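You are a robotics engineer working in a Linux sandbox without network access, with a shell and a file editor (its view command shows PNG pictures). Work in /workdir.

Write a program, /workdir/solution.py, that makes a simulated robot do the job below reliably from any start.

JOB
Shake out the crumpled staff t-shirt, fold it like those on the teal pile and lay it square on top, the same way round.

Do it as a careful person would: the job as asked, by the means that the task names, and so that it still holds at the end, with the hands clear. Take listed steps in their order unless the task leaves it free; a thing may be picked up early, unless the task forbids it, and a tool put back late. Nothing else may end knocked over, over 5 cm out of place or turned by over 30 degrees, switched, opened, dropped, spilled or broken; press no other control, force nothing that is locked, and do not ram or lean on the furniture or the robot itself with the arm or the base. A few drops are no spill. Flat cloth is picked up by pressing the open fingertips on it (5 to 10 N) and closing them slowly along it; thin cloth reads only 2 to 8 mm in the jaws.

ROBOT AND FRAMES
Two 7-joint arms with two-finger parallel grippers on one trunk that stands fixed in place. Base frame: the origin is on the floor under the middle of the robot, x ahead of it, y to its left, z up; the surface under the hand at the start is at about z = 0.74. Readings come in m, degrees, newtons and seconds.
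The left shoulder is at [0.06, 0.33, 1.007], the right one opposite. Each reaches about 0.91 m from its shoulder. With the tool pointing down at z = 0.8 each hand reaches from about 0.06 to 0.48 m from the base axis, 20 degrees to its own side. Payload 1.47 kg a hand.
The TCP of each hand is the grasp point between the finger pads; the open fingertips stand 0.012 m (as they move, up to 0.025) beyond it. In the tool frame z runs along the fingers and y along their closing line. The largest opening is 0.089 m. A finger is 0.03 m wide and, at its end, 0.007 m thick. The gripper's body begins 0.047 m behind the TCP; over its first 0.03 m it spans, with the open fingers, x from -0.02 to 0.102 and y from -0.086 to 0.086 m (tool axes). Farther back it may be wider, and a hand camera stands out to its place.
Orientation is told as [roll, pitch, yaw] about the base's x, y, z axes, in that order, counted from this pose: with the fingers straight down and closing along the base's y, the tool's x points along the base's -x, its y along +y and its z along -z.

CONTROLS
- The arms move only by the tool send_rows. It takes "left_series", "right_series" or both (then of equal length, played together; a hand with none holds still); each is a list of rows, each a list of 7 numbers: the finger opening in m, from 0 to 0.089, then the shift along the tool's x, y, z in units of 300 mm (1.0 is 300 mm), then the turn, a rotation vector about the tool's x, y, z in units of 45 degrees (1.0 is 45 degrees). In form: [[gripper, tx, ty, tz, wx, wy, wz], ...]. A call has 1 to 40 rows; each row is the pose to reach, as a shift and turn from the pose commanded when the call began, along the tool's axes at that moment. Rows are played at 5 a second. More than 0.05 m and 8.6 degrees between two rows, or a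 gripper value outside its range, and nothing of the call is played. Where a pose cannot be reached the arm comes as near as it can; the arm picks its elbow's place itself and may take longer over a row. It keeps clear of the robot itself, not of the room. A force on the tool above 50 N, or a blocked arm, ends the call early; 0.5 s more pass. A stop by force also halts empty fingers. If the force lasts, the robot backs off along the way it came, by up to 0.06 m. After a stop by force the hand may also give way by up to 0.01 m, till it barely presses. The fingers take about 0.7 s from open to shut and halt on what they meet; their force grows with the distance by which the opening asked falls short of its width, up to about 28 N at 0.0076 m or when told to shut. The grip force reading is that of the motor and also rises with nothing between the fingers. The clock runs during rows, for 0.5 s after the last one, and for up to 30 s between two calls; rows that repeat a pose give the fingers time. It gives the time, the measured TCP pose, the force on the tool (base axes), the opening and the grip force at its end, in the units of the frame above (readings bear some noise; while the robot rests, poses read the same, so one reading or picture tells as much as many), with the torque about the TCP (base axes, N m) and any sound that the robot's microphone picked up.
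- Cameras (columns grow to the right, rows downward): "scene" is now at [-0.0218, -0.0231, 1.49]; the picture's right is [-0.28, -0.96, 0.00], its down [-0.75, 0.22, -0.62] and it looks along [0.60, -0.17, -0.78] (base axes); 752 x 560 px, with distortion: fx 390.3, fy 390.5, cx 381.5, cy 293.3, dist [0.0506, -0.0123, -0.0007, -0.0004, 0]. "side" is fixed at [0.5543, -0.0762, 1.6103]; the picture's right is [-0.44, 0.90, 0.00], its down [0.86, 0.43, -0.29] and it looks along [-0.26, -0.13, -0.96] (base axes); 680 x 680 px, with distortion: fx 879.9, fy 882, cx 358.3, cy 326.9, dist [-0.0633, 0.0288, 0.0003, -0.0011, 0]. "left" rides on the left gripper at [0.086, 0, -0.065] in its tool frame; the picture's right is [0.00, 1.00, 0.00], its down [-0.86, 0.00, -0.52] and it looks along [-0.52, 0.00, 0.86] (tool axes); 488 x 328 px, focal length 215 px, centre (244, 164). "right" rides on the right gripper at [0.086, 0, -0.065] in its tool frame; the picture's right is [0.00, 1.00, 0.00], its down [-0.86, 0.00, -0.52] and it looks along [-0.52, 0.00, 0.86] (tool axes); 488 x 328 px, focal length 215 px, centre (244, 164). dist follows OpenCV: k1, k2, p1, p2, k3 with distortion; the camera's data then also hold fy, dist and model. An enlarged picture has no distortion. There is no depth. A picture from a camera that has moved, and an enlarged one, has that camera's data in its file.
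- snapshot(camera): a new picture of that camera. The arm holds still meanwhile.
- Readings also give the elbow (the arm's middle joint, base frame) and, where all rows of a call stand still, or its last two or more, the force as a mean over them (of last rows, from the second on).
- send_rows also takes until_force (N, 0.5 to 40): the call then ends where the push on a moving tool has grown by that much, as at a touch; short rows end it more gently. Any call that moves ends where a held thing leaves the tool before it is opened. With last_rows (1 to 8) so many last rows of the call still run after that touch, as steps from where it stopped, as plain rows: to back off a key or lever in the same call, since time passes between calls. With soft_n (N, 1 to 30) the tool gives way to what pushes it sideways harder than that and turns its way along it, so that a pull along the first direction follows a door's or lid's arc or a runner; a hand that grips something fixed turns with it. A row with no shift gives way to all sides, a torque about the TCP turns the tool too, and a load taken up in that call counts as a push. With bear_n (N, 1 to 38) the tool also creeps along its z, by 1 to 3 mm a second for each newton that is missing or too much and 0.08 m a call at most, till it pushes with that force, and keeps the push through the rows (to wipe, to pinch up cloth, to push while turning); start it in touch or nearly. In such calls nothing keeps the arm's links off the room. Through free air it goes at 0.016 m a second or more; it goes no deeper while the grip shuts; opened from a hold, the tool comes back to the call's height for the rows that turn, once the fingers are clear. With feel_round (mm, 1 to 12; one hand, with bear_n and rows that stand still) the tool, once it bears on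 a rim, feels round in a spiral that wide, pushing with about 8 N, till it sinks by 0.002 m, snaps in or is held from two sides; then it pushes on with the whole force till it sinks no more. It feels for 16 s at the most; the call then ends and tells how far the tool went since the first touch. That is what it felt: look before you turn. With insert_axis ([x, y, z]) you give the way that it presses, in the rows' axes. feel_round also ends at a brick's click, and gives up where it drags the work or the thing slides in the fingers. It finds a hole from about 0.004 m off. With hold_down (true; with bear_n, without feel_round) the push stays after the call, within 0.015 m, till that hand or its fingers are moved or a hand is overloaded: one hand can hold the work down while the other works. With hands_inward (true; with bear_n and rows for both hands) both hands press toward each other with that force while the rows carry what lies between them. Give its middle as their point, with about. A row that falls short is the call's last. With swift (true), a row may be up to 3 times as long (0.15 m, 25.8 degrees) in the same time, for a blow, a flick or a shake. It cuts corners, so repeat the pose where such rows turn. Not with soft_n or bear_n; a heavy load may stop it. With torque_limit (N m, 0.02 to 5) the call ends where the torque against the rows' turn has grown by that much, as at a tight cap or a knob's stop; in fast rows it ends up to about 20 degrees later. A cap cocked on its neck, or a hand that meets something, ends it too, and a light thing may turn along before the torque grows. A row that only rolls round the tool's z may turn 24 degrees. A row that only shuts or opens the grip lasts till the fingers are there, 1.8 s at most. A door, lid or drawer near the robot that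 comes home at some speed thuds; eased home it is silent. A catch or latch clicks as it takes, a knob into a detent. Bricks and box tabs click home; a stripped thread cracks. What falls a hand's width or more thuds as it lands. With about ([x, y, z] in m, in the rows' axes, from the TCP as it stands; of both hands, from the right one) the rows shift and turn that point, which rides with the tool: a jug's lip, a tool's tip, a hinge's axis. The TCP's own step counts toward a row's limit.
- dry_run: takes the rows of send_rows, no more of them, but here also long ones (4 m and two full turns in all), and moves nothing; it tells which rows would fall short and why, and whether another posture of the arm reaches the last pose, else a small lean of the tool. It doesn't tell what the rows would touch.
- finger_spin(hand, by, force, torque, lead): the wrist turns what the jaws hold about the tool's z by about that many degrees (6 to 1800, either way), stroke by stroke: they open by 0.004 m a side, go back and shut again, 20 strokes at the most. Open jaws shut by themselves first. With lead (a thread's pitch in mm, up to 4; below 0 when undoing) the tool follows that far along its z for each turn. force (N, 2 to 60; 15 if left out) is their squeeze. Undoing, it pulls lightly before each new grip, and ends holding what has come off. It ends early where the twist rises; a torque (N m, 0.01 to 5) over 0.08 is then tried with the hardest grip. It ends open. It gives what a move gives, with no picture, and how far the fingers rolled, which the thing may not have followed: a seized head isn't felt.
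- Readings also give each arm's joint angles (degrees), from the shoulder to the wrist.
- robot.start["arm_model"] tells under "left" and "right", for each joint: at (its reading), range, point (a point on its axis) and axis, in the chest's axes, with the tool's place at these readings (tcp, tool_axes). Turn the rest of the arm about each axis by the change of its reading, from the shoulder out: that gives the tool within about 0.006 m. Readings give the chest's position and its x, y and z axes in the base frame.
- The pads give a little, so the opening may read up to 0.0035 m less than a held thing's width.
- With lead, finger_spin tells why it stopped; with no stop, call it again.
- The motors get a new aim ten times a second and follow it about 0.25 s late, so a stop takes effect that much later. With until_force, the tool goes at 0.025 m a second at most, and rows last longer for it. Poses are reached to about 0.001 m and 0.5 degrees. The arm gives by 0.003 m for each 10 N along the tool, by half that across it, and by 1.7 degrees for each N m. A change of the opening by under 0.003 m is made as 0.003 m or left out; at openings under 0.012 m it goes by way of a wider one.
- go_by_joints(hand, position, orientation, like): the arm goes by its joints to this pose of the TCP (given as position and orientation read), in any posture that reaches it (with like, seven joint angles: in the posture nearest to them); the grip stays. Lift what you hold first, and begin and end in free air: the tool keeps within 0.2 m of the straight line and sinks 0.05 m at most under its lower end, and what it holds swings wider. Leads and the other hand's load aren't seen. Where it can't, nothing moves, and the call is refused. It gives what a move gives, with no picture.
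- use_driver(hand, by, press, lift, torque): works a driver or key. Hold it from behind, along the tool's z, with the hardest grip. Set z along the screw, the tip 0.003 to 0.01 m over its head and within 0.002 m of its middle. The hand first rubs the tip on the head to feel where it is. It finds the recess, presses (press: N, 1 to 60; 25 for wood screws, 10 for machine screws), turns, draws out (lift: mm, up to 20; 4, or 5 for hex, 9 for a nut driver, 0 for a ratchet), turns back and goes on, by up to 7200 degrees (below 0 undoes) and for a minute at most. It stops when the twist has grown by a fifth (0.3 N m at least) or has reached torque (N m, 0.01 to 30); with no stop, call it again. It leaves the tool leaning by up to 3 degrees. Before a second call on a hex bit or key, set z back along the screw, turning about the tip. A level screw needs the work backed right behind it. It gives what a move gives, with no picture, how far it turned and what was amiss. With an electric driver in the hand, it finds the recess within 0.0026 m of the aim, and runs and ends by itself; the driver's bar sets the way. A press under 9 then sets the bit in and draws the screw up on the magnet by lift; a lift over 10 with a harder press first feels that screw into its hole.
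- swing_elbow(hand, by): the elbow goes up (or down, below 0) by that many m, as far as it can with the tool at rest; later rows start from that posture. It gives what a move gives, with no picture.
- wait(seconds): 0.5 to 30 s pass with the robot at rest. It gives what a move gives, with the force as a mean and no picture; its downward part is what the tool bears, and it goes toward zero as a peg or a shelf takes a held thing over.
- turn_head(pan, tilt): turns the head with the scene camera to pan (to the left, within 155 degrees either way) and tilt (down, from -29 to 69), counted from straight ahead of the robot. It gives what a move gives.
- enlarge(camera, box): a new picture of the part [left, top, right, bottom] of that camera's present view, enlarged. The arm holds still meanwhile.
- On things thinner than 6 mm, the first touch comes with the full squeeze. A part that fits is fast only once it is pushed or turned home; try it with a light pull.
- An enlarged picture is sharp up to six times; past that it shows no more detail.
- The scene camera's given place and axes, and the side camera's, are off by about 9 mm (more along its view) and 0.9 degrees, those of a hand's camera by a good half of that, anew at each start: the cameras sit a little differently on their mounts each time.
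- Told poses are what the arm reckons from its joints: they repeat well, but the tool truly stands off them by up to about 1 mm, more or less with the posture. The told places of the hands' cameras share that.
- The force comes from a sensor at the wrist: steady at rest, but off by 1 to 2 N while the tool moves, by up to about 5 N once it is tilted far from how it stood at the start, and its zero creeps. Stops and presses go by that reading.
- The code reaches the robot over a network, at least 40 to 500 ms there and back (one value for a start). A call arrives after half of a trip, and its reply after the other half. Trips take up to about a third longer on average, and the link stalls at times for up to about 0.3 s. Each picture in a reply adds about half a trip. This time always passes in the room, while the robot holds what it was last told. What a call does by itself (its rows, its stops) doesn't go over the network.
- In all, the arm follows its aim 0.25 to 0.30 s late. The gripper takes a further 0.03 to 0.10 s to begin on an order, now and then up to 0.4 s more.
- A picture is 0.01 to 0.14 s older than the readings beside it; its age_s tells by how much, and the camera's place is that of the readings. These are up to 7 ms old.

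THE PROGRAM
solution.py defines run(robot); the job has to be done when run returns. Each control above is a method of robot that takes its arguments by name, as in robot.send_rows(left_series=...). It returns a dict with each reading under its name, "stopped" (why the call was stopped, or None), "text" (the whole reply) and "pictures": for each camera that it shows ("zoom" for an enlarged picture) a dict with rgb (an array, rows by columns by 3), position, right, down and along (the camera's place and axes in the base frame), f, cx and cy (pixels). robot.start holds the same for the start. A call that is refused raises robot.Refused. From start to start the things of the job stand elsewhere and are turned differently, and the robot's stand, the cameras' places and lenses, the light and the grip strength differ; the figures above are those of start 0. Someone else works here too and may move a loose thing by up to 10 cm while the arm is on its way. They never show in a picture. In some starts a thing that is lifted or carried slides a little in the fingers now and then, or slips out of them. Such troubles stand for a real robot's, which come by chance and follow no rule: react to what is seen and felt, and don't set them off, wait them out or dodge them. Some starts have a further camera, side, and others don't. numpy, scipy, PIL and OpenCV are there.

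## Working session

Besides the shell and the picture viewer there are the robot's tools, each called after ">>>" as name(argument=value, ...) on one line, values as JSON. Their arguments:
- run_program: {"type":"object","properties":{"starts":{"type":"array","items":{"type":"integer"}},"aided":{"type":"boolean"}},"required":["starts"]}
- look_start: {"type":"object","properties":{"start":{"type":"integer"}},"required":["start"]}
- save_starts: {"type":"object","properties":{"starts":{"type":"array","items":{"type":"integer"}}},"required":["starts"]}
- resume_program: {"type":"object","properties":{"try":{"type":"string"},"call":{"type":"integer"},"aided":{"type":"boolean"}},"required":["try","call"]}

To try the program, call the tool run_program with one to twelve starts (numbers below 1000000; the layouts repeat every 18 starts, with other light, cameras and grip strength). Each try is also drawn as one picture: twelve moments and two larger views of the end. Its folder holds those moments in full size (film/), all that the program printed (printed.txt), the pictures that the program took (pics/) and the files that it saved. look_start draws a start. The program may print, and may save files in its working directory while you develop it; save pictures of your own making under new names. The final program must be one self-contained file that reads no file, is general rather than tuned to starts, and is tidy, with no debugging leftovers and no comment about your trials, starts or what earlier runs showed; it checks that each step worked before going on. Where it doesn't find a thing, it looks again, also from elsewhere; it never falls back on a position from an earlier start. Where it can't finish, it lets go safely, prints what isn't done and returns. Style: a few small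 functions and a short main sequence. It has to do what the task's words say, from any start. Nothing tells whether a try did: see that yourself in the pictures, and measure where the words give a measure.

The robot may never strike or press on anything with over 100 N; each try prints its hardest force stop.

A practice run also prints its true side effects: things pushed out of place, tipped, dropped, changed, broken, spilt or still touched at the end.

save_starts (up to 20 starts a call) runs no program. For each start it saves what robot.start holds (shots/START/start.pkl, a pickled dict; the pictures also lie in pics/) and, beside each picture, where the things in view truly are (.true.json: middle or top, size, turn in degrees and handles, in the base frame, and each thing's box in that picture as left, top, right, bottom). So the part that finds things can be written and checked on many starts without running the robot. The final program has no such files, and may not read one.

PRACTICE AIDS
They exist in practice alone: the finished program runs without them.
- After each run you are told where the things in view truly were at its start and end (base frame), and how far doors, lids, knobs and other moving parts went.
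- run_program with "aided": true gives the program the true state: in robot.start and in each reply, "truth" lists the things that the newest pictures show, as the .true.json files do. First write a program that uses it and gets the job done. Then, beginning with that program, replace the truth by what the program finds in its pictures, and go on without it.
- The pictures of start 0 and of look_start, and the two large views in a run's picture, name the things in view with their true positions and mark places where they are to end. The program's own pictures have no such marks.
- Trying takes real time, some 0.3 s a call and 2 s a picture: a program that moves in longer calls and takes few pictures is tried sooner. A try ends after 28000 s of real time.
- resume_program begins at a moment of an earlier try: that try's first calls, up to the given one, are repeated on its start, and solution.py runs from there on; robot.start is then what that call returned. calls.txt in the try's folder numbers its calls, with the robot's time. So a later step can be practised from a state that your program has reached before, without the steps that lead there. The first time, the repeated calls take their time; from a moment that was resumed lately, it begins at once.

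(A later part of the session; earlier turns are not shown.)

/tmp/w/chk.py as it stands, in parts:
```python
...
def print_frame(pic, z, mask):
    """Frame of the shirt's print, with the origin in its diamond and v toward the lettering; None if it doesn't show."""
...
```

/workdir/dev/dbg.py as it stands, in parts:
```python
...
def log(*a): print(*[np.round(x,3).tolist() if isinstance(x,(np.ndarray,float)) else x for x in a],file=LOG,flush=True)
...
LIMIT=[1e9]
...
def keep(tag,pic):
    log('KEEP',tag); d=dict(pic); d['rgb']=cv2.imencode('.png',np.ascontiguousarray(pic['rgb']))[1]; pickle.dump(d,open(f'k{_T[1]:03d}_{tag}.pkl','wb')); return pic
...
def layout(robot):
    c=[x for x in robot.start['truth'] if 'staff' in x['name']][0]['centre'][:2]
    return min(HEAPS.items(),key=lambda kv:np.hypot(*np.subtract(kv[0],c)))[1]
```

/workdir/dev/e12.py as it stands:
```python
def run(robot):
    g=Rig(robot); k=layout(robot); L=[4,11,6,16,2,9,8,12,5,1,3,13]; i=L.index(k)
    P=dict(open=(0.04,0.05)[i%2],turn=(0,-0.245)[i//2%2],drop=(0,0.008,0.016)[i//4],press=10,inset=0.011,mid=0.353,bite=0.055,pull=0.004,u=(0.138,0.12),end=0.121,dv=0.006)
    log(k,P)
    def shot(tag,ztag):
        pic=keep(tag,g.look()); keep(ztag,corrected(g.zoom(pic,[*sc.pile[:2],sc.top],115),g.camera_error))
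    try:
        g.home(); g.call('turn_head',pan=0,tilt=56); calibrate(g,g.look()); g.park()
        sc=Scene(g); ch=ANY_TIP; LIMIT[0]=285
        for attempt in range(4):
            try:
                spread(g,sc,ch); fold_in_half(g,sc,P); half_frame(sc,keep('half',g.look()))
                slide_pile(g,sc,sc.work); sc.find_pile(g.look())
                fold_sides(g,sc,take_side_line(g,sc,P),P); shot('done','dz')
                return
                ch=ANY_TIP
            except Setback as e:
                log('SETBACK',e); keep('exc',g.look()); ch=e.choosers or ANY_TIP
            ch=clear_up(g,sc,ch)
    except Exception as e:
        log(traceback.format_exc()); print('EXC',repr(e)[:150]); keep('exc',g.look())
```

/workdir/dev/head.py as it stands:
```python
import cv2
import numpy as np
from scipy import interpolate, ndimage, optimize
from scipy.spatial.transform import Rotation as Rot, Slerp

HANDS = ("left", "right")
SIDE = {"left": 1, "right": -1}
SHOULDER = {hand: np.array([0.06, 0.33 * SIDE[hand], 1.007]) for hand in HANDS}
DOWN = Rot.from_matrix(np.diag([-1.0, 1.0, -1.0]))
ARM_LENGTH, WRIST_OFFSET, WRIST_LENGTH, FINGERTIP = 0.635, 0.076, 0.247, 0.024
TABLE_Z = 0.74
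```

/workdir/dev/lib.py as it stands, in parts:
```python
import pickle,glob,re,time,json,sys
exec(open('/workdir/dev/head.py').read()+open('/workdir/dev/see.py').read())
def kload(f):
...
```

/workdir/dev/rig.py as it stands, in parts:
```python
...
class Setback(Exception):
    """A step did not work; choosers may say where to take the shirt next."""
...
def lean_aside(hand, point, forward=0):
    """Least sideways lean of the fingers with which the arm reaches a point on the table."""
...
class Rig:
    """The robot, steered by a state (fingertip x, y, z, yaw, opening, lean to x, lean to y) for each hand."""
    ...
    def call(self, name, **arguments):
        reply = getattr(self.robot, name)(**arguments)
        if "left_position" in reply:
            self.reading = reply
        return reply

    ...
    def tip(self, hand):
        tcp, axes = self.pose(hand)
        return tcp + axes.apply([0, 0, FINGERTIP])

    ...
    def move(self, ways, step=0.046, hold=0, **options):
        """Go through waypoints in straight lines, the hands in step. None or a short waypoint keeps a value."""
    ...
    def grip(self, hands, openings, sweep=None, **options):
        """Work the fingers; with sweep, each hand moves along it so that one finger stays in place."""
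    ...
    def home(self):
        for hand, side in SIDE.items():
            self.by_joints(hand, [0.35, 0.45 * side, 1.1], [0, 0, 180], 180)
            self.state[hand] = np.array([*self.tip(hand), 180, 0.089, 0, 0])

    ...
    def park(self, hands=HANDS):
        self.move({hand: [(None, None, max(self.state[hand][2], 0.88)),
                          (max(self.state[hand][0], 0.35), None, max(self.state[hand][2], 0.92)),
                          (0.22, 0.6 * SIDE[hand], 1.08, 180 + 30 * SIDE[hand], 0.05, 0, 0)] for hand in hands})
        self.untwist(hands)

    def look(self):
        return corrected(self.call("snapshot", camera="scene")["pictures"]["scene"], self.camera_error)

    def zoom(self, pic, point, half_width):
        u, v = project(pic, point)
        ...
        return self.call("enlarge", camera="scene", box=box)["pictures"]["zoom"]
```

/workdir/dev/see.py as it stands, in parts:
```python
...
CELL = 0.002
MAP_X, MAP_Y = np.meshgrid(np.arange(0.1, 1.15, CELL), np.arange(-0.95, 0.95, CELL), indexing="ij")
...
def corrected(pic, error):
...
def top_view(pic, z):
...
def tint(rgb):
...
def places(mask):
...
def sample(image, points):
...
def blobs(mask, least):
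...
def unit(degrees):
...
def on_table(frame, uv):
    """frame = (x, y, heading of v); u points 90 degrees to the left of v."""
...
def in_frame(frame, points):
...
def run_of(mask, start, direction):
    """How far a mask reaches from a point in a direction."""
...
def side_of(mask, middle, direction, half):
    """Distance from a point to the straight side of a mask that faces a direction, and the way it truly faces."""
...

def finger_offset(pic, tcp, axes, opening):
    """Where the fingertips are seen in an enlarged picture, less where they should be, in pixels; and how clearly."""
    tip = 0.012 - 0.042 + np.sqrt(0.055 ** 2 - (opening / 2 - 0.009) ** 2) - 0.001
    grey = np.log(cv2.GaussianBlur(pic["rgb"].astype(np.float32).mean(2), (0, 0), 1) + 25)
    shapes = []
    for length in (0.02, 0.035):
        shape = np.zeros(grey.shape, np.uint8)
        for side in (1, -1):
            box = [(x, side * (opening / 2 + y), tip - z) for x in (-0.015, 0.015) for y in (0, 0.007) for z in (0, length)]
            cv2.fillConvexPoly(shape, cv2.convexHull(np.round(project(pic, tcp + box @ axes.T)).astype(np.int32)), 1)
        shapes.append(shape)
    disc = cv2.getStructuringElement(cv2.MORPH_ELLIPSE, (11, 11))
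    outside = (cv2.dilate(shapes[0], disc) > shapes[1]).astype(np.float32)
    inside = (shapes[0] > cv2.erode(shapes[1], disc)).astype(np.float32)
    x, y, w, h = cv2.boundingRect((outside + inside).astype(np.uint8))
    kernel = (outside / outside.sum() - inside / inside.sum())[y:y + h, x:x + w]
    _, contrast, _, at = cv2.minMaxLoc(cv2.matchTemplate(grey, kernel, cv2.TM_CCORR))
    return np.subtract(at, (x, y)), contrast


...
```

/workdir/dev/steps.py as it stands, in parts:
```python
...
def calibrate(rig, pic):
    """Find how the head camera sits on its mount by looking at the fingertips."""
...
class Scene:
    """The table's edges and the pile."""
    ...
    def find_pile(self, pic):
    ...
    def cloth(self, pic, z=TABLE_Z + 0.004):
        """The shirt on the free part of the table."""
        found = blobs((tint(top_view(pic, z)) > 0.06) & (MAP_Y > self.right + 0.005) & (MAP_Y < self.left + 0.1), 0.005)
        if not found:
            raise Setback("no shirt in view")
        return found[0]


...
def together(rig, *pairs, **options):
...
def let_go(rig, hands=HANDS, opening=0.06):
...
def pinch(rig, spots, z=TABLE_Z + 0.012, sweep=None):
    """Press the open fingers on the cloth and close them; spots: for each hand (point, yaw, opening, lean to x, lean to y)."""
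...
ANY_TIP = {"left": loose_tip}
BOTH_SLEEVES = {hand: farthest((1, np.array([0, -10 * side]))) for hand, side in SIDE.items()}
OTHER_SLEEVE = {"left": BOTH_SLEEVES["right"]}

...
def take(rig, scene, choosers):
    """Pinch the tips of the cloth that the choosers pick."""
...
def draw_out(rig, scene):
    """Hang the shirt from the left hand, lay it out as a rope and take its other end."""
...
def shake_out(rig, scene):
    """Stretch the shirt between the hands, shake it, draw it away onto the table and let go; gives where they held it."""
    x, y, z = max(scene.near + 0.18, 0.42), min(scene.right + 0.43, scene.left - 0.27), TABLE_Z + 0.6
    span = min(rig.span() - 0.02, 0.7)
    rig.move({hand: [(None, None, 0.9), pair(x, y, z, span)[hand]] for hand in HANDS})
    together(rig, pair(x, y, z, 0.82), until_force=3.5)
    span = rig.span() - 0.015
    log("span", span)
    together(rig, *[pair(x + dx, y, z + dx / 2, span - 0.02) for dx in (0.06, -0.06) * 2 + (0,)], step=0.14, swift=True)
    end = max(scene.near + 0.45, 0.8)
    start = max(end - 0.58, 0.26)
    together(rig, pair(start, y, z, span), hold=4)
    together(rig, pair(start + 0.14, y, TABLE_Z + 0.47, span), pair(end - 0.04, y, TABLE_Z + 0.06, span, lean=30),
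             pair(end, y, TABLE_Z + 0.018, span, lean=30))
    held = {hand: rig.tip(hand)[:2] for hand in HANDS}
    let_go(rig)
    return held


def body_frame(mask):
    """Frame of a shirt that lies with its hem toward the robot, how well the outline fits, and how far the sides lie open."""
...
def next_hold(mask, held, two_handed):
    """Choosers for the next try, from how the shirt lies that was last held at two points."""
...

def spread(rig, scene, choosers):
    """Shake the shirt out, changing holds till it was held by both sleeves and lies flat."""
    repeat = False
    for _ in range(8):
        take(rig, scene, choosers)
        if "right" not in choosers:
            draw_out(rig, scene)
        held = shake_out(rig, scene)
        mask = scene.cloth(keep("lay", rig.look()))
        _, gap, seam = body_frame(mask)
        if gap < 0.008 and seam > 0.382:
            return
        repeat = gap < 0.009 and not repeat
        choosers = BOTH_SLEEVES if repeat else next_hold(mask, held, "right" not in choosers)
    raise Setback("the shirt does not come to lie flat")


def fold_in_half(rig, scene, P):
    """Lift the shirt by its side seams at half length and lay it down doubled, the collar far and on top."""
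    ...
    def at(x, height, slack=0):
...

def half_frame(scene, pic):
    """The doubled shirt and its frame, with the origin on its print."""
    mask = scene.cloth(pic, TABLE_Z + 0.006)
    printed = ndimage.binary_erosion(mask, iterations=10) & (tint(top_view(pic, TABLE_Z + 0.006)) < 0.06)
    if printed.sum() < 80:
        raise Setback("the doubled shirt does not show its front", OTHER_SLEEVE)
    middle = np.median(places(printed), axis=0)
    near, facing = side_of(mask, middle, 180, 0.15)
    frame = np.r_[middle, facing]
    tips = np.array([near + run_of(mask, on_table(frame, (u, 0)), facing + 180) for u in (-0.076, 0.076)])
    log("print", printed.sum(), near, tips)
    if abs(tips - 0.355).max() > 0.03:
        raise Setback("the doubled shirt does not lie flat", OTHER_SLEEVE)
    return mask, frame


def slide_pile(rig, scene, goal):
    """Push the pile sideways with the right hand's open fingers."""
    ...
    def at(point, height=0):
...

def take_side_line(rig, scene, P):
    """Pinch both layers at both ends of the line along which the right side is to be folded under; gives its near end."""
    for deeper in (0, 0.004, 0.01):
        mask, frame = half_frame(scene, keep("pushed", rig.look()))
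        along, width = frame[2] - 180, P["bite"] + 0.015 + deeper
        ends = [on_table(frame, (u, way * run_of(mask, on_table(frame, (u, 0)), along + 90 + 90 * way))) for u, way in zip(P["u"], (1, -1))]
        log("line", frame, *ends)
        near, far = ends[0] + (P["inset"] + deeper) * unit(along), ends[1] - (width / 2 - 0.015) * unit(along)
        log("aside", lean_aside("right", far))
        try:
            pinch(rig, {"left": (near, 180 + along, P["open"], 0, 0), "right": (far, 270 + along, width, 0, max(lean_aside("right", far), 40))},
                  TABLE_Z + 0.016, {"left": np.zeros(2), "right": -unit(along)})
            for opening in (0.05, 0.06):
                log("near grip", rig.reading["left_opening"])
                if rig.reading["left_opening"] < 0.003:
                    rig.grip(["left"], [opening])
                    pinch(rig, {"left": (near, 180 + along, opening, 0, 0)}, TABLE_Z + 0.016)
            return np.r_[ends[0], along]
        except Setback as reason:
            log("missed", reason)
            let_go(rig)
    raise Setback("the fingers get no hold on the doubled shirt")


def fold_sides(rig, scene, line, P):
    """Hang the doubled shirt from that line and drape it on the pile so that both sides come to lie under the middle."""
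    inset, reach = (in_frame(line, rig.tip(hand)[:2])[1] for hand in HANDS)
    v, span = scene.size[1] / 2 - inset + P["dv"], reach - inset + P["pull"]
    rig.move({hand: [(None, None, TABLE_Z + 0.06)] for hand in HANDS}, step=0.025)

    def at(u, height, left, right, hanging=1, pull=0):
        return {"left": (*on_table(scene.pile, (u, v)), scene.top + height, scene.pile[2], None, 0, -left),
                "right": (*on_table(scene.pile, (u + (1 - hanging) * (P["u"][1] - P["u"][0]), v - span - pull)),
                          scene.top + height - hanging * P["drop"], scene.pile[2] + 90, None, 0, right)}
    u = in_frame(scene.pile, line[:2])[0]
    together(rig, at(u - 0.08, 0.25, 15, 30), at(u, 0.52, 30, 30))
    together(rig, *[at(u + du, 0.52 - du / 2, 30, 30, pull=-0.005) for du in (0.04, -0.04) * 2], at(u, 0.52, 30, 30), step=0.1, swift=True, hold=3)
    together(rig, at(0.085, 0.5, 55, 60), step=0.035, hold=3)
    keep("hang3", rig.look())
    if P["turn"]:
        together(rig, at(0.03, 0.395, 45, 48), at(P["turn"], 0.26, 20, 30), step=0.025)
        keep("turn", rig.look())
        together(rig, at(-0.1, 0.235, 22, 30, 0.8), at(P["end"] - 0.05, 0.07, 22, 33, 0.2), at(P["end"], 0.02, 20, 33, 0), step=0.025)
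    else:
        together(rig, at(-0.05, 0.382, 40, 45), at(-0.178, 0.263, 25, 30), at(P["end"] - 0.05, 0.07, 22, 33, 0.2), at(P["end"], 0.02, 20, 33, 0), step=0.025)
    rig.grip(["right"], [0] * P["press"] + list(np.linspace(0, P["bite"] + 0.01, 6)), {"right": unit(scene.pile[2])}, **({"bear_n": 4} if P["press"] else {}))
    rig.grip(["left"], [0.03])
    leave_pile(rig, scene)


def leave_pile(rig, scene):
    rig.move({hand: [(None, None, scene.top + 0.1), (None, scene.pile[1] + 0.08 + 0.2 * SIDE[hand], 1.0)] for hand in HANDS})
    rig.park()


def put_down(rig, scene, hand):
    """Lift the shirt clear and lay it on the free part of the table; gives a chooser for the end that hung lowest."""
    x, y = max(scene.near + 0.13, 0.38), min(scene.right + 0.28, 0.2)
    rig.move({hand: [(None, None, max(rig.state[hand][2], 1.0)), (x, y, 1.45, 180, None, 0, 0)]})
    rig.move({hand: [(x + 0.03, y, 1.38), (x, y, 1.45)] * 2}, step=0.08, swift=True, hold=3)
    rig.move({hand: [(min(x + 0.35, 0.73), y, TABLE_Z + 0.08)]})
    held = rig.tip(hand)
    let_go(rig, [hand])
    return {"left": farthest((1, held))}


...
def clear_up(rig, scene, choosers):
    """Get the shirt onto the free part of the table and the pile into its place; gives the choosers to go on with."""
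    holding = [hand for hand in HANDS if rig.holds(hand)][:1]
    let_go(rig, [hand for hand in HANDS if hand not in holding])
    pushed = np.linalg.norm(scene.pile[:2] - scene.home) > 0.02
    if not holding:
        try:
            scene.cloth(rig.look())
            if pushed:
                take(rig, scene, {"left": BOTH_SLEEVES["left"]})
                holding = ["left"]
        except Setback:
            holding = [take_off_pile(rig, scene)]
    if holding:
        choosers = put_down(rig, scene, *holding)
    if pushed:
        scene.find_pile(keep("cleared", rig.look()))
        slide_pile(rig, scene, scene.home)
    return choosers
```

```bash
cd /workdir && cp dev/steps.py dev/steps16.py && python3 - <<'E'
s=open('dev/see.py').read()
s=s.replace('''def finger_offset(''','''def print_frame(pic, z, mask):
    """Frame of the shirt's print, with the origin in its diamond and v toward the lettering; None if it doesn't show."""
    view = top_view(pic, z)
    red, green = view[..., 0] / np.median(view[..., 0][mask]), tint(view)
    printed = ndimage.binary_erosion(mask, iterations=12) & (green < 0.5 * np.median(green[mask])) & (red > 1.5)
    depth = ndimage.distance_transform_edt(printed) * CELL
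    if depth.max() < 0.009:
        return None
    centre = places(depth > 0.6 * depth.max()).mean(0)
    lettering = [(u, v) for u in np.arange(-0.066, 0.067, CELL) for v in np.arange(-0.004, 0.005, CELL)]
    frames = np.array([(*(centre + gap * unit(turn)), turn) for gap in np.arange(0.044, 0.066, CELL) for turn in np.arange(150, 210, 0.5)])
    return np.r_[centre, frames[np.argmax(sample(np.minimum(red, 2), on_table(frames[:, None], lettering)).mean(1)), 2]]


def finger_offset(''')
open('dev/see.py','w').write(s)

s=open('dev/steps.py').read()
def rep(a,b):
    global s
    assert s.count(a)==1,(s.count(a),a)
    s=s.replace(a,b)
def func(name,new):
    global s
    i=s.index(f'def {name}('); j=s.find('\n\n\n',i); j=len(s) if j<0 else j
    s=s[:i]+new.strip('\n')+s[j:]
rep('''        found = blobs((tint(top_view(pic, z)) > 0.06) & (MAP_Y > self.right + 0.005) & (MAP_Y < self.left + 0.1), 0.005)
''','''        free = ((MAP_Y > self.right + 0.005) | (MAP_X > self.pile[0] + 0.26)) & (MAP_Y < self.left + 0.1)
        found = blobs((tint(top_view(pic, z)) > 0.06) & free, 0.005)
''')
rep('''    x, y, z = max(scene.near + 0.18, 0.42), min(scene.right + 0.43, scene.left - 0.27), TABLE_Z + 0.6
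''','''    x, z = max(scene.near + 0.18, 0.42), TABLE_Z + 0.6
    y = min(np.clip(0.2, scene.right + 0.35, scene.right + 0.43), scene.left - 0.27)
''')
func('spread','''
def spread(rig, scene, choosers):
    """Shake the shirt out, changing holds till it was held by both sleeves and lies flat."""
    for _ in range(8):
        take(rig, scene, choosers)
        if "right" not in choosers:
            draw_out(rig, scene)
        held = shake_out(rig, scene)
        mask = scene.cloth(keep("lay", rig.look()))
        _, gap, seam = body_frame(mask)
        if gap < 0.008 and seam > 0.367:
            return
        if gap < 0.012 and seam > 0.33:
            choosers = LEFT_SLEEVE if choosers is BOTH_SLEEVES else BOTH_SLEEVES
        else:
            choosers = next_hold(mask, held, "right" not in choosers)
    raise Setback("the shirt does not come to lie flat")
''')
rep('''OTHER_SLEEVE = {"left": BOTH_SLEEVES["right"]}''','''LEFT_SLEEVE, OTHER_SLEEVE = ({"left": BOTH_SLEEVES[hand]} for hand in HANDS)''')
func('half_frame','''
def half_frame(scene, pic):
    """The doubled shirt, its frame with the origin on the print, and how far the fold is from there."""
    mask = scene.cloth(pic, TABLE_Z + 0.006)
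    frame = print_frame(pic, TABLE_Z + 0.006, mask)
    if frame is None:
        raise Setback("the doubled shirt does not show its front", OTHER_SLEEVE)
    fold, facing = side_of(mask, frame[:2], 180, 0.15)
    tips = np.array([run_of(mask, on_table(frame, (u, 0)), facing + 180) for u in (-0.076, 0.076)])
    log("print", fold, tips, frame[2] - facing)
    if abs(tips - 0.188).max() > 0.02 or abs(fold - 0.174) > 0.022 or abs(frame[2] - facing) > 6:
        raise Setback("the doubled shirt does not lie flat and even", BOTH_SLEEVES)
    return mask, np.r_[frame[:2], facing], fold
''')
func('take_side_line','''
def take_side_line(rig, scene, P):
    """Pinch both layers at both ends of the line along which the right side is to be folded under; gives its near end."""
    for deeper in (0, 0.004, 0.008):
        mask, frame, fold = half_frame(scene, keep("pushed", rig.look()))
        along, width = frame[2] - 180, np.clip(2 * fold - 0.27 + deeper, 0.06, 0.089)
        ends = [on_table(frame, (u, way * run_of(mask, on_table(frame, (u, 0)), along + 90 + 90 * way))) for u, way in zip(P["u"], (1, -1))]
        log("line", frame, *ends, width)
        near, far = ends[0] + (P["inset"] + deeper) * unit(along), ends[1] - (width / 2 - 0.012) * unit(along)
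        try:
            pinch(rig, {"left": (near, 180 + along, 0.05, 0, 0), "right": (far, 270 + along, width, 0, max(lean_aside("right", far), 40))},
                  TABLE_Z + 0.016, {"left": np.zeros(2), "right": -unit(along)})
            for opening in (0.055, 0.06):
                log("near grip", rig.reading["left_opening"])
                if rig.reading["left_opening"] < 0.003:
                    rig.grip(["left"], [opening])
                    pinch(rig, {"left": (near, 180 + along, opening, 0, 0)}, TABLE_Z + 0.016)
            return np.r_[ends[0], along]
        except Setback as reason:
            log("missed", reason)
            let_go(rig)
    raise Setback("the fingers get no hold on the doubled shirt")
''')
i=s.index('    if P["turn"]:'); j=s.index('def leave_pile')
s=s[:i]+'''    together(rig, at(0.03, 0.395, 45, 48), at(-0.245, 0.26, 20, 30), at(-0.1, 0.235, 22, 30, 0.8),
             at(P["end"] - 0.05, 0.07, 22, 33, 0.2), at(P["end"], 0.02, 20, 33, 0), step=0.025)
    rig.grip(["right"], [0] * 10 + list(np.linspace(0, 0.075, 6)), {"right": unit(scene.pile[2])}, bear_n=4)
    if P["iron"]:
        keep("open", rig.look())
        point = rig.tip("right")[:2]
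        rig.move({"right": [point, point - P["iron"][0] * unit(scene.pile[2])]}, step=0.008, bear_n=P["iron"][1])
        rig.state["right"][:3] = rig.tip("right")
    rig.grip(["left"], [0.03])
    leave_pile(rig, scene)


'''+s[j:]
rep('''take(rig, scene, {"left": BOTH_SLEEVES["left"]})''','take(rig, scene, LEFT_SLEEVE)')
rep('''def put_down(''','''def flaw(rig, scene):
    """What is wrong with the shirt as it lies on the pile, if anything."""
    pic = keep("dz", corrected(rig.zoom(keep("done", rig.look()), [*scene.pile[:2], scene.top], 115), rig.camera_error))
    mask = blobs(tint(top_view(pic, scene.top + 0.016)) > 0.06, 0.01)[0]
    frame = print_frame(pic, scene.top + 0.021, mask)
    if frame is None:
        return "the shirt's front does not show on the pile"
    u, v = in_frame(scene.pile, places(mask)).T
    log("flaw", in_frame(scene.pile, frame[:2]), frame[2] - scene.pile[2], np.array([u.min(), u.max(), -v.max(), -v.min()]))
    if abs(u).max() > 0.158 or abs(v).max() > 0.208:
        return "the shirt sticks out over the pile"
    if abs(in_frame(scene.pile, frame[:2]) - (-0.002, -0.01)).max() > 0.018 or abs(frame[2] - scene.pile[2]) > 6:
        return "the shirt does not lie square on the pile"


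def put_down(''')
open('dev/steps.py','w').write(s)
open('dev/e13.py','w').write('''def run(robot):
    g=Rig(robot); k=layout(robot); L=[4,11,6,16,2,9,8,12,5,1,3,13]; i=L.index(k)
    P=dict(iron=(0,(0.045,2),(0.045,4))[i%3],mid=(0.364,0.372)[i//3%2],drop=0.012,inset=0.011,pull=0.004,u=(0.138,0.12),end=0.121,dv=0.011)
    log(k,P)
    try:
        g.home(); g.call('turn_head',pan=0,tilt=56); calibrate(g,g.look()); g.park()
        sc=Scene(g); ch=ANY_TIP; LIMIT[0]=330
        for attempt in range(4):
            try:
                spread(g,sc,ch); fold_in_half(g,sc,P); half_frame(sc,keep('half',g.look()))
                slide_pile(g,sc,sc.work); sc.find_pile(g.look())
                fold_sides(g,sc,take_side_line(g,sc,P),P); why=flaw(g,sc)
                if why: raise Setback(why)
                if g.reading['clock']<290:
                    slide_pile(g,sc,sc.home); pic=keep('end',g.look()); keep('ez',corrected(g.zoom(pic,[*sc.pile[:2],sc.top],115),g.camera_error))
                return
            except Setback as e:
                log('SETBACK',e); keep('exc',g.look()); ch=e.choosers or ANY_TIP
            ch=clear_up(g,sc,ch)
    except Exception as e:
        log(traceback.format_exc()); print('EXC',repr(e)[:150]); keep('exc',g.look())
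''')
E
sed -n '/^def fold_sides/,/^def leave_pile/p' dev/steps.py; dev/mk.sh dev/head.py dev/see.py dev/rig.py dev/steps.py dev/dbg.py dev/e13.py; cat /tmp/w/t.py | head -60
```

```text
def fold_sides(rig, scene, line, P):
    """Hang the doubled shirt from that line and drape it on the pile so that both sides come to lie under the middle."""
    inset, reach = (in_frame(line, rig.tip(hand)[:2])[1] for hand in HANDS)
    v, span = scene.size[1] / 2 - inset + P["dv"], reach - inset + P["pull"]
    rig.move({hand: [(None, None, TABLE_Z + 0.06)] for hand in HANDS}, step=0.025)

    def at(u, height, left, right, hanging=1, pull=0):
        return {"left": (*on_table(scene.pile, (u, v)), scene.top + height, scene.pile[2], None, 0, -left),
                "right": (*on_table(scene.pile, (u + (1 - hanging) * (P["u"][1] - P["u"][0]), v - span - pull)),
                          scene.top + height - hanging * P["drop"], scene.pile[2] + 90, None, 0, right)}
    u = in_frame(scene.pile, line[:2])[0]
    together(rig, at(u - 0.08, 0.25, 15, 30), at(u, 0.52, 30, 30))
    together(rig, *[at(u + du, 0.52 - du / 2, 30, 30, pull=-0.005) for du in (0.04, -0.04) * 2], at(u, 0.52, 30, 30), step=0.1, swift=True, hold=3)
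    together(rig, at(0.085, 0.5, 55, 60), step=0.035, hold=3)
    keep("hang3", rig.look())
    together(rig, at(0.03, 0.395, 45, 48), at(-0.245, 0.26, 20, 30), at(-0.1, 0.235, 22, 30, 0.8),
             at(P["end"] - 0.05, 0.07, 22, 33, 0.2), at(P["end"], 0.02, 20, 33, 0), step=0.025)
    rig.grip(["right"], [0] * 10 + list(np.linspace(0, 0.075, 6)), {"right": unit(scene.pile[2])}, bear_n=4)
    if P["iron"]:
        keep("open", rig.look())
        point = rig.tip("right")[:2]
        rig.move({"right": [point, point - P["iron"][0] * unit(scene.pile[2])]}, step=0.008, bear_n=P["iron"][1])
        rig.state["right"][:3] = rig.tip("right")
    rig.grip(["left"], [0.03])
    leave_pile(rig, scene)


def leave_pile(rig, scene):
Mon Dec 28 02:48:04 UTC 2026
exec(open('/workdir/dev/fake2.py').read())
for k in eval(sys.argv[1]) if len(sys.argv)>1 else [5,6,16,3,2,13,9,8,12]:
    r=fake.Fake(k); px,py=S.PILE[k]; chk=Check(); old=watch(chk); S.Rig.wall=px+0.465
    S.calibrate=lambda g,p: None; S.layout=lambda r: k
    def init(s,rig):
        s.top=0.779; s.pile=np.array([px-0.015,py,180.]); s.size=np.array([0.264,0.335]); s.near,s.far,s.left=px-0.23,px+0.47,py+1.024
        s.home=s.pile[:2].copy(); s.work=np.array([np.clip(s.pile[0],0.45,0.56),np.interp(s.pile[0],[0.41,0.61],[-0.18,-0.25])]); global SC; SC=s
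    S.Scene.__init__=init
    S.Scene.find_pile=lambda s,p: None
    xe=px-0.235; yc=py+0.572; end=max(xe+0.45,0.8)
    def rect(fr,w,l): return S.on_table(np.array(fr),[(-w,-l),(w,-l),(w,l),(-w,l)])
    def seq():
        yield rect([xe+0.25,py+0.48,0],0.12,0.12); yield rect([xe+0.2,yc,0],0.3,0.06)
        d=np.array([(end+.02,yc+.38),(end+.02,yc-.38),(end-.2,yc-.15),(end-.2,yc-.24),(end-.36,yc-.24),(end-.33,yc+.1)]); yield d; yield d
        sh=S.on_table(np.array([end+0.19,yc,180]),S.EDGE); sh[:,0]=np.minimum(sh[:,0],end+0.02); yield sh; yield sh
        while 1: yield rect([max(xe+0.015,0.26)+0.17,min(SC.work[1]+0.44,SC.left-0.25),180],0.24,0.17)
    it=seq()
    def cloth(s,pic,z=0): return paint(next(it))
    def hf(sc,pic):
        m=sc.cloth(pic); return m,np.r_[S.places(m).mean(0),180]
    S.half_frame=hf
    S.Scene.cloth=cloth
    r.r["clock"]=100 if len(sys.argv)>2 else 0
    S.run(r); S.Rig.play=old; print(k,r.r['clock'],{a:round(float(v),3) for a,v in chk.w.items() if v<0.01 and a[0]!='base'},[l for l in open('log.txt') if 'aside' in l][-1:])
```

```bash
cd /tmp/w && sed -i 's/return m,np.r_\[S.places(m).mean(0),180\]/return m,np.r_[S.places(m).mean(0),180],0.175/; s/^    S.half_frame=hf/    S.half_frame=hf; S.flaw=lambda g,s: None/' t.py && time python3 t.py "[6,16,12,11,2]" 2>&1 | tail; grep -c . log.txt; grep "Trace\|Error" log.txt
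```

```text
6 164.5 {('wall', 'take'): 0.001, ('wall', 'shake_out'): 0.001} []
16 167.0 {('wall', 'take'): 0.003, ('wall', 'shake_out'): 0.003} []
12 172.5 {('arms', 'fold_sides'): 0.0, ('arms', 'leave_pile'): -0.006} []
11 170.7 {} []
2 170.9 {} []
654
real	0m20.771s
user	0m20.600s
sys	0m0.245s
```

>>> run_program(starts=[130,137,132,142,128,135,134,138,131,127,129,139], aided=true)

```text
start 130: the program ran to its end; ended at 332 s after 116 calls; force stops 0; side effects: staff shirt is still touched; picture: runs/017_start130/film.png
truly, at the start (base frame, m): teal staff t-shirt middle [0.467, 0.002, 0.782], its own corners (two of the hem, then the upper outer ends) [[0.433, 0.055, 0.742], [0.376, -0.005, 0.741], [0.511, -0.056, 0.741], [0.354, 0.105, 0.741]], the middle of its top edge [0.494, 0.009, 0.748], 13% lying open; folded teal t-shirt middle [0.425, -0.424, 0.769], turned -89.0 degrees; folded teal t-shirt middle [0.431, -0.432, 0.749], turned -91.0 degrees
truly, at the end (base frame, m): teal staff t-shirt middle [0.434, 0.197, 0.769], its own corners (two of the hem, then the upper outer ends) [[0.456, 0.235, 0.745], [0.405, 0.562, 0.884], [0.466, 0.134, 0.758], [0.482, -0.13, 0.753]], the middle of its top edge [0.362, 0.097, 0.745], 30% lying open; folded teal t-shirt middle [0.425, -0.424, 0.769], turned -89.0 degrees; folded teal t-shirt middle [0.431, -0.432, 0.749], turned -91.0 degrees
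EXC TimeUp()

start 137: the program ran to its end; ended at 344 s after 113 calls; force stops 1, the hardest at 50 N; side effects: staff shirt is still touched; picture: runs/017_start137/film.png
truly, at the start (base frame, m): teal staff t-shirt middle [0.472, -0.066, 0.782], its own corners (two of the hem, then the upper outer ends) [[0.471, -0.003, 0.742], [0.391, -0.024, 0.741], [0.479, -0.137, 0.741], [0.43, 0.082, 0.741]], the middle of its top edge [0.499, -0.073, 0.748], 13% lying open; folded teal t-shirt middle [0.425, -0.524, 0.769], turned -89.0 degrees; folded teal t-shirt middle [0.431, -0.532, 0.749], turned -91.0 degrees
truly, at the end (base frame, m): teal staff t-shirt middle [0.464, 0.132, 0.776], its own corners (two of the hem, then the upper outer ends) [[0.424, 0.085, 0.744], [0.476, -0.128, 0.741], [0.476, -0.161, 0.764], [0.42, 0.465, 0.909]], the middle of its top edge [0.378, 0.167, 0.766], 29% lying open; folded teal t-shirt middle [0.432, -0.526, 0.769], turned -89.0 degrees; folded teal t-shirt middle [0.44, -0.524, 0.749], turned -91.0 degrees
EXC TimeUp()

start 132: the program ran to its end; ended at 221 s after 87 calls; force stops 0; side effects: none; picture: runs/017_start132/film.png
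truly, at the start (base frame, m): teal staff t-shirt middle [0.416, 0.263, 0.782], its own corners (two of the hem, then the upper outer ends) [[0.39, 0.321, 0.742], [0.325, 0.269, 0.741], [0.451, 0.2, 0.741], [0.319, 0.382, 0.741]], the middle of its top edge [0.444, 0.267, 0.748], 13% lying open; folded teal t-shirt middle [0.425, -0.224, 0.769], turned -89.0 degrees; folded teal t-shirt middle [0.431, -0.232, 0.749], turned -91.0 degrees
truly, at the end (base frame, m): teal staff t-shirt middle [0.37, -0.218, 0.793], its own corners (two of the hem, then the upper outer ends) [[0.463, -0.216, 0.784], [0.501, -0.243, 0.781], [0.431, -0.191, 0.792], [0.425, -0.28, 0.78]], the middle of its top edge [0.562, -0.224, 0.781], 28% lying open

start 142: the program ran to its end; ended at 331 s after 119 calls; force stops 0; side effects: none; picture: runs/017_start142/film.png
truly, at the start (base frame, m): teal staff t-shirt middle [0.493, 0.122, 0.782], its own corners (two of the hem, then the upper outer ends) [[0.459, 0.175, 0.742], [0.402, 0.115, 0.741], [0.536, 0.064, 0.741], [0.38, 0.226, 0.741]], the middle of its top edge [0.52, 0.129, 0.748], 13% lying open; folded teal t-shirt middle [0.425, -0.324, 0.769], turned -89.0 degrees; folded teal t-shirt middle [0.431, -0.332, 0.749], turned -91.0 degrees
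truly, at the end (base frame, m): teal staff t-shirt middle [0.577, 0.195, 0.775], its own corners (two of the hem, then the upper outer ends) [[0.67, 0.216, 0.778], [0.604, 0.212, 0.745], [0.581, 0.192, 0.741], [0.617, 0.265, 0.741]], the middle of its top edge [0.704, 0.209, 0.755], 18% lying open
EXC TimeUp()

start 128: the program ran to its end; ended at 212 s after 84 calls; force stops 0; side effects: none; picture: runs/017_start128/film.png
truly, at the start (base frame, m): teal staff t-shirt middle [0.503, -0.037, 0.782], its own corners (two of the hem, then the upper outer ends) [[0.492, 0.025, 0.742], [0.417, -0.007, 0.741], [0.52, -0.107, 0.741], [0.44, 0.103, 0.741]], the middle of its top edge [0.53, -0.041, 0.748], 13% lying open; folded teal t-shirt middle [0.475, -0.524, 0.769], turned -89.0 degrees; folded teal t-shirt middle [0.481, -0.532, 0.749], turned -91.0 degrees
truly, at the end (base frame, m): teal staff t-shirt middle [0.445, -0.536, 0.792], its own corners (two of the hem, then the upper outer ends) [[0.55, -0.532, 0.788], [0.561, -0.6, 0.782], [0.478, -0.564, 0.803], [0.522, -0.537, 0.797]], the middle of its top edge [0.631, -0.544, 0.781], 30% lying open; folded teal t-shirt middle [0.469, -0.529, 0.769], turned -90.0 degrees; folded teal t-shirt middle [0.476, -0.528, 0.749], turned -91.0 degrees

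start 135: the program ran to its end; ended at 353 s after 122 calls; force stops 0; side effects: staff shirt is still touched; picture: runs/017_start135/film.png
truly, at the start (base frame, m): teal staff t-shirt middle [0.536, -0.155, 0.782], its own corners (two of the hem, then the upper outer ends) [[0.505, -0.101, 0.742], [0.445, -0.158, 0.741], [0.577, -0.215, 0.741], [0.429, -0.046, 0.741]], the middle of its top edge [0.563, -0.15, 0.748], 13% lying open; folded teal t-shirt middle [0.525, -0.524, 0.769], turned -89.0 degrees; folded teal t-shirt middle [0.531, -0.532, 0.749], turned -91.0 degrees
truly, at the end (base frame, m): teal staff t-shirt middle [0.454, 0.189, 0.773], its own corners (two of the hem, then the upper outer ends) [[0.373, 0.123, 0.744], [0.417, 0.467, 0.852], [0.568, 0.127, 0.774], [0.374, -0.016, 0.741]], the middle of its top edge [0.468, 0.007, 0.749], 26% lying open
EXC TimeUp()

start 134: the program ran to its end; ended at 337 s after 108 calls; force stops 0; side effects: none; picture: runs/017_start134/film.png
truly, at the start (base frame, m): teal staff t-shirt middle [0.634, -0.169, 0.782], its own corners (two of the hem, then the upper outer ends) [[0.621, -0.107, 0.742], [0.547, -0.143, 0.741], [0.655, -0.238, 0.741], [0.565, -0.032, 0.741]], the middle of its top edge [0.662, -0.172, 0.748], 13% lying open; folded teal t-shirt middle [0.575, -0.574, 0.769], turned -89.0 degrees; folded teal t-shirt middle [0.581, -0.582, 0.749], turned -91.0 degrees
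truly, at the end (base frame, m): teal staff t-shirt middle [0.736, -0.019, 0.752], its own corners (two of the hem, then the upper outer ends) [[0.475, -0.056, 0.755], [0.808, -0.301, 0.767], [0.832, -0.305, 0.743], [0.796, 0.299, 0.747]], the middle of its top edge [0.8, 0.039, 0.748], 44% lying open
EXC TimeUp()

start 138: the program ran to its end; ended at 352 s after 122 calls; force stops 0; side effects: none; picture: runs/017_start138/film.png
truly, at the start (base frame, m): teal staff t-shirt middle [0.654, -0.165, 0.782], its own corners (two of the hem, then the upper outer ends) [[0.649, -0.102, 0.742], [0.57, -0.128, 0.741], [0.665, -0.236, 0.741], [0.604, -0.02, 0.741]], the middle of its top edge [0.681, -0.171, 0.748], 13% lying open
truly, at the end (base frame, m): teal staff t-shirt middle [0.775, 0.0, 0.75], its own corners (two of the hem, then the upper outer ends) [[0.521, -0.028, 0.742], [0.762, 0.238, 0.762], [0.584, 0.21, 0.741], [0.855, -0.342, 0.755]], the middle of its top edge [0.682, -0.153, 0.746], 44% lying open
EXC TimeUp()

start 131: the program ran to its end; ended at 253 s after 99 calls; force stops 0; side effects: none; picture: runs/017_start131/film.png
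truly, at the start (base frame, m): teal staff t-shirt middle [0.495, 0.028, 0.782], its own corners (two of the hem, then the upper outer ends) [[0.47, 0.086, 0.742], [0.404, 0.037, 0.741], [0.528, -0.036, 0.741], [0.401, 0.15, 0.741]], the middle of its top edge [0.522, 0.031, 0.748], 13% lying open; folded teal t-shirt middle [0.425, -0.424, 0.769], turned -89.0 degrees; folded teal t-shirt middle [0.431, -0.432, 0.749], turned -91.0 degrees
truly, at the end (base frame, m): teal staff t-shirt middle [0.432, -0.433, 0.791], its own corners (two of the hem, then the upper outer ends) [[0.596, -0.374, 0.781], [0.561, -0.51, 0.786], [0.474, -0.462, 0.785], [0.506, -0.481, 0.78]], the middle of its top edge [0.602, -0.445, 0.781], 28% lying open; folded teal t-shirt middle [0.435, -0.426, 0.769], turned -90.0 degrees; folded teal t-shirt middle [0.443, -0.426, 0.749], turned -91.0 degrees

start 127: the program ran to its end; ended at 208 s after 82 calls; force stops 0; side effects: none; picture: runs/017_start127/film.png
truly, at the start (base frame, m): teal staff t-shirt middle [0.449, 0.064, 0.782], its own corners (two of the hem, then the upper outer ends) [[0.41, 0.114, 0.742], [0.36, 0.048, 0.741], [0.498, 0.012, 0.741], [0.326, 0.156, 0.741]], the middle of its top edge [0.475, 0.074, 0.748], 13% lying open; folded teal t-shirt middle [0.425, -0.424, 0.769], turned -89.0 degrees
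truly, at the end (base frame, m): teal staff t-shirt middle [0.405, -0.426, 0.793], its own corners (two of the hem, then the upper outer ends) [[0.459, -0.409, 0.797], [0.505, -0.472, 0.79], [0.486, -0.429, 0.799], [0.495, -0.477, 0.78]], the middle of its top edge [0.566, -0.434, 0.781], 28% lying open; folded teal t-shirt middle [0.435, -0.426, 0.769], turned -89.0 degrees; folded teal t-shirt middle [0.444, -0.425, 0.749], turned -91.0 degrees

start 129: the program ran to its end; ended at 296 s after 98 calls; force stops 0; side effects: none; picture: runs/017_start129/film.png
truly, at the start (base frame, m): teal staff t-shirt middle [0.511, -0.049, 0.782], its own corners (two of the hem, then the upper outer ends) [[0.499, 0.013, 0.742], [0.424, -0.022, 0.741], [0.53, -0.119, 0.741], [0.445, 0.089, 0.741]], the middle of its top edge [0.539, -0.052, 0.748], 13% lying open
truly, at the end (base frame, m): teal staff t-shirt middle [0.437, -0.479, 0.792], its own corners (two of the hem, then the upper outer ends) [[0.523, -0.448, 0.795], [0.534, -0.51, 0.787], [0.513, -0.463, 0.794], [0.516, -0.531, 0.78]], the middle of its top edge [0.634, -0.486, 0.781], 29% lying open; folded teal t-shirt middle [0.471, -0.478, 0.769], turned -89.0 degrees; folded teal t-shirt middle [0.478, -0.477, 0.749], turned -91.0 degrees

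start 139: the program ran to its end; ended at 223 s after 86 calls; force stops 0; side effects: none; picture: runs/017_start139/film.png
truly, at the start (base frame, m): teal staff t-shirt middle [0.557, -0.032, 0.782], its own corners (two of the hem, then the upper outer ends) [[0.527, 0.024, 0.742], [0.466, -0.033, 0.741], [0.597, -0.092, 0.741], [0.451, 0.079, 0.741]], the middle of its top edge [0.584, -0.026, 0.748], 13% lying open; folded teal t-shirt middle [0.525, -0.474, 0.769], turned -89.0 degrees; folded teal t-shirt middle [0.531, -0.482, 0.749], turned -91.0 degrees
truly, at the end (base frame, m): teal staff t-shirt middle [0.504, -0.485, 0.791], its own corners (two of the hem, then the upper outer ends) [[0.638, -0.442, 0.781], [0.628, -0.569, 0.781], [0.566, -0.471, 0.785], [0.585, -0.524, 0.78]], the middle of its top edge [0.641, -0.486, 0.781], 28% lying open
```

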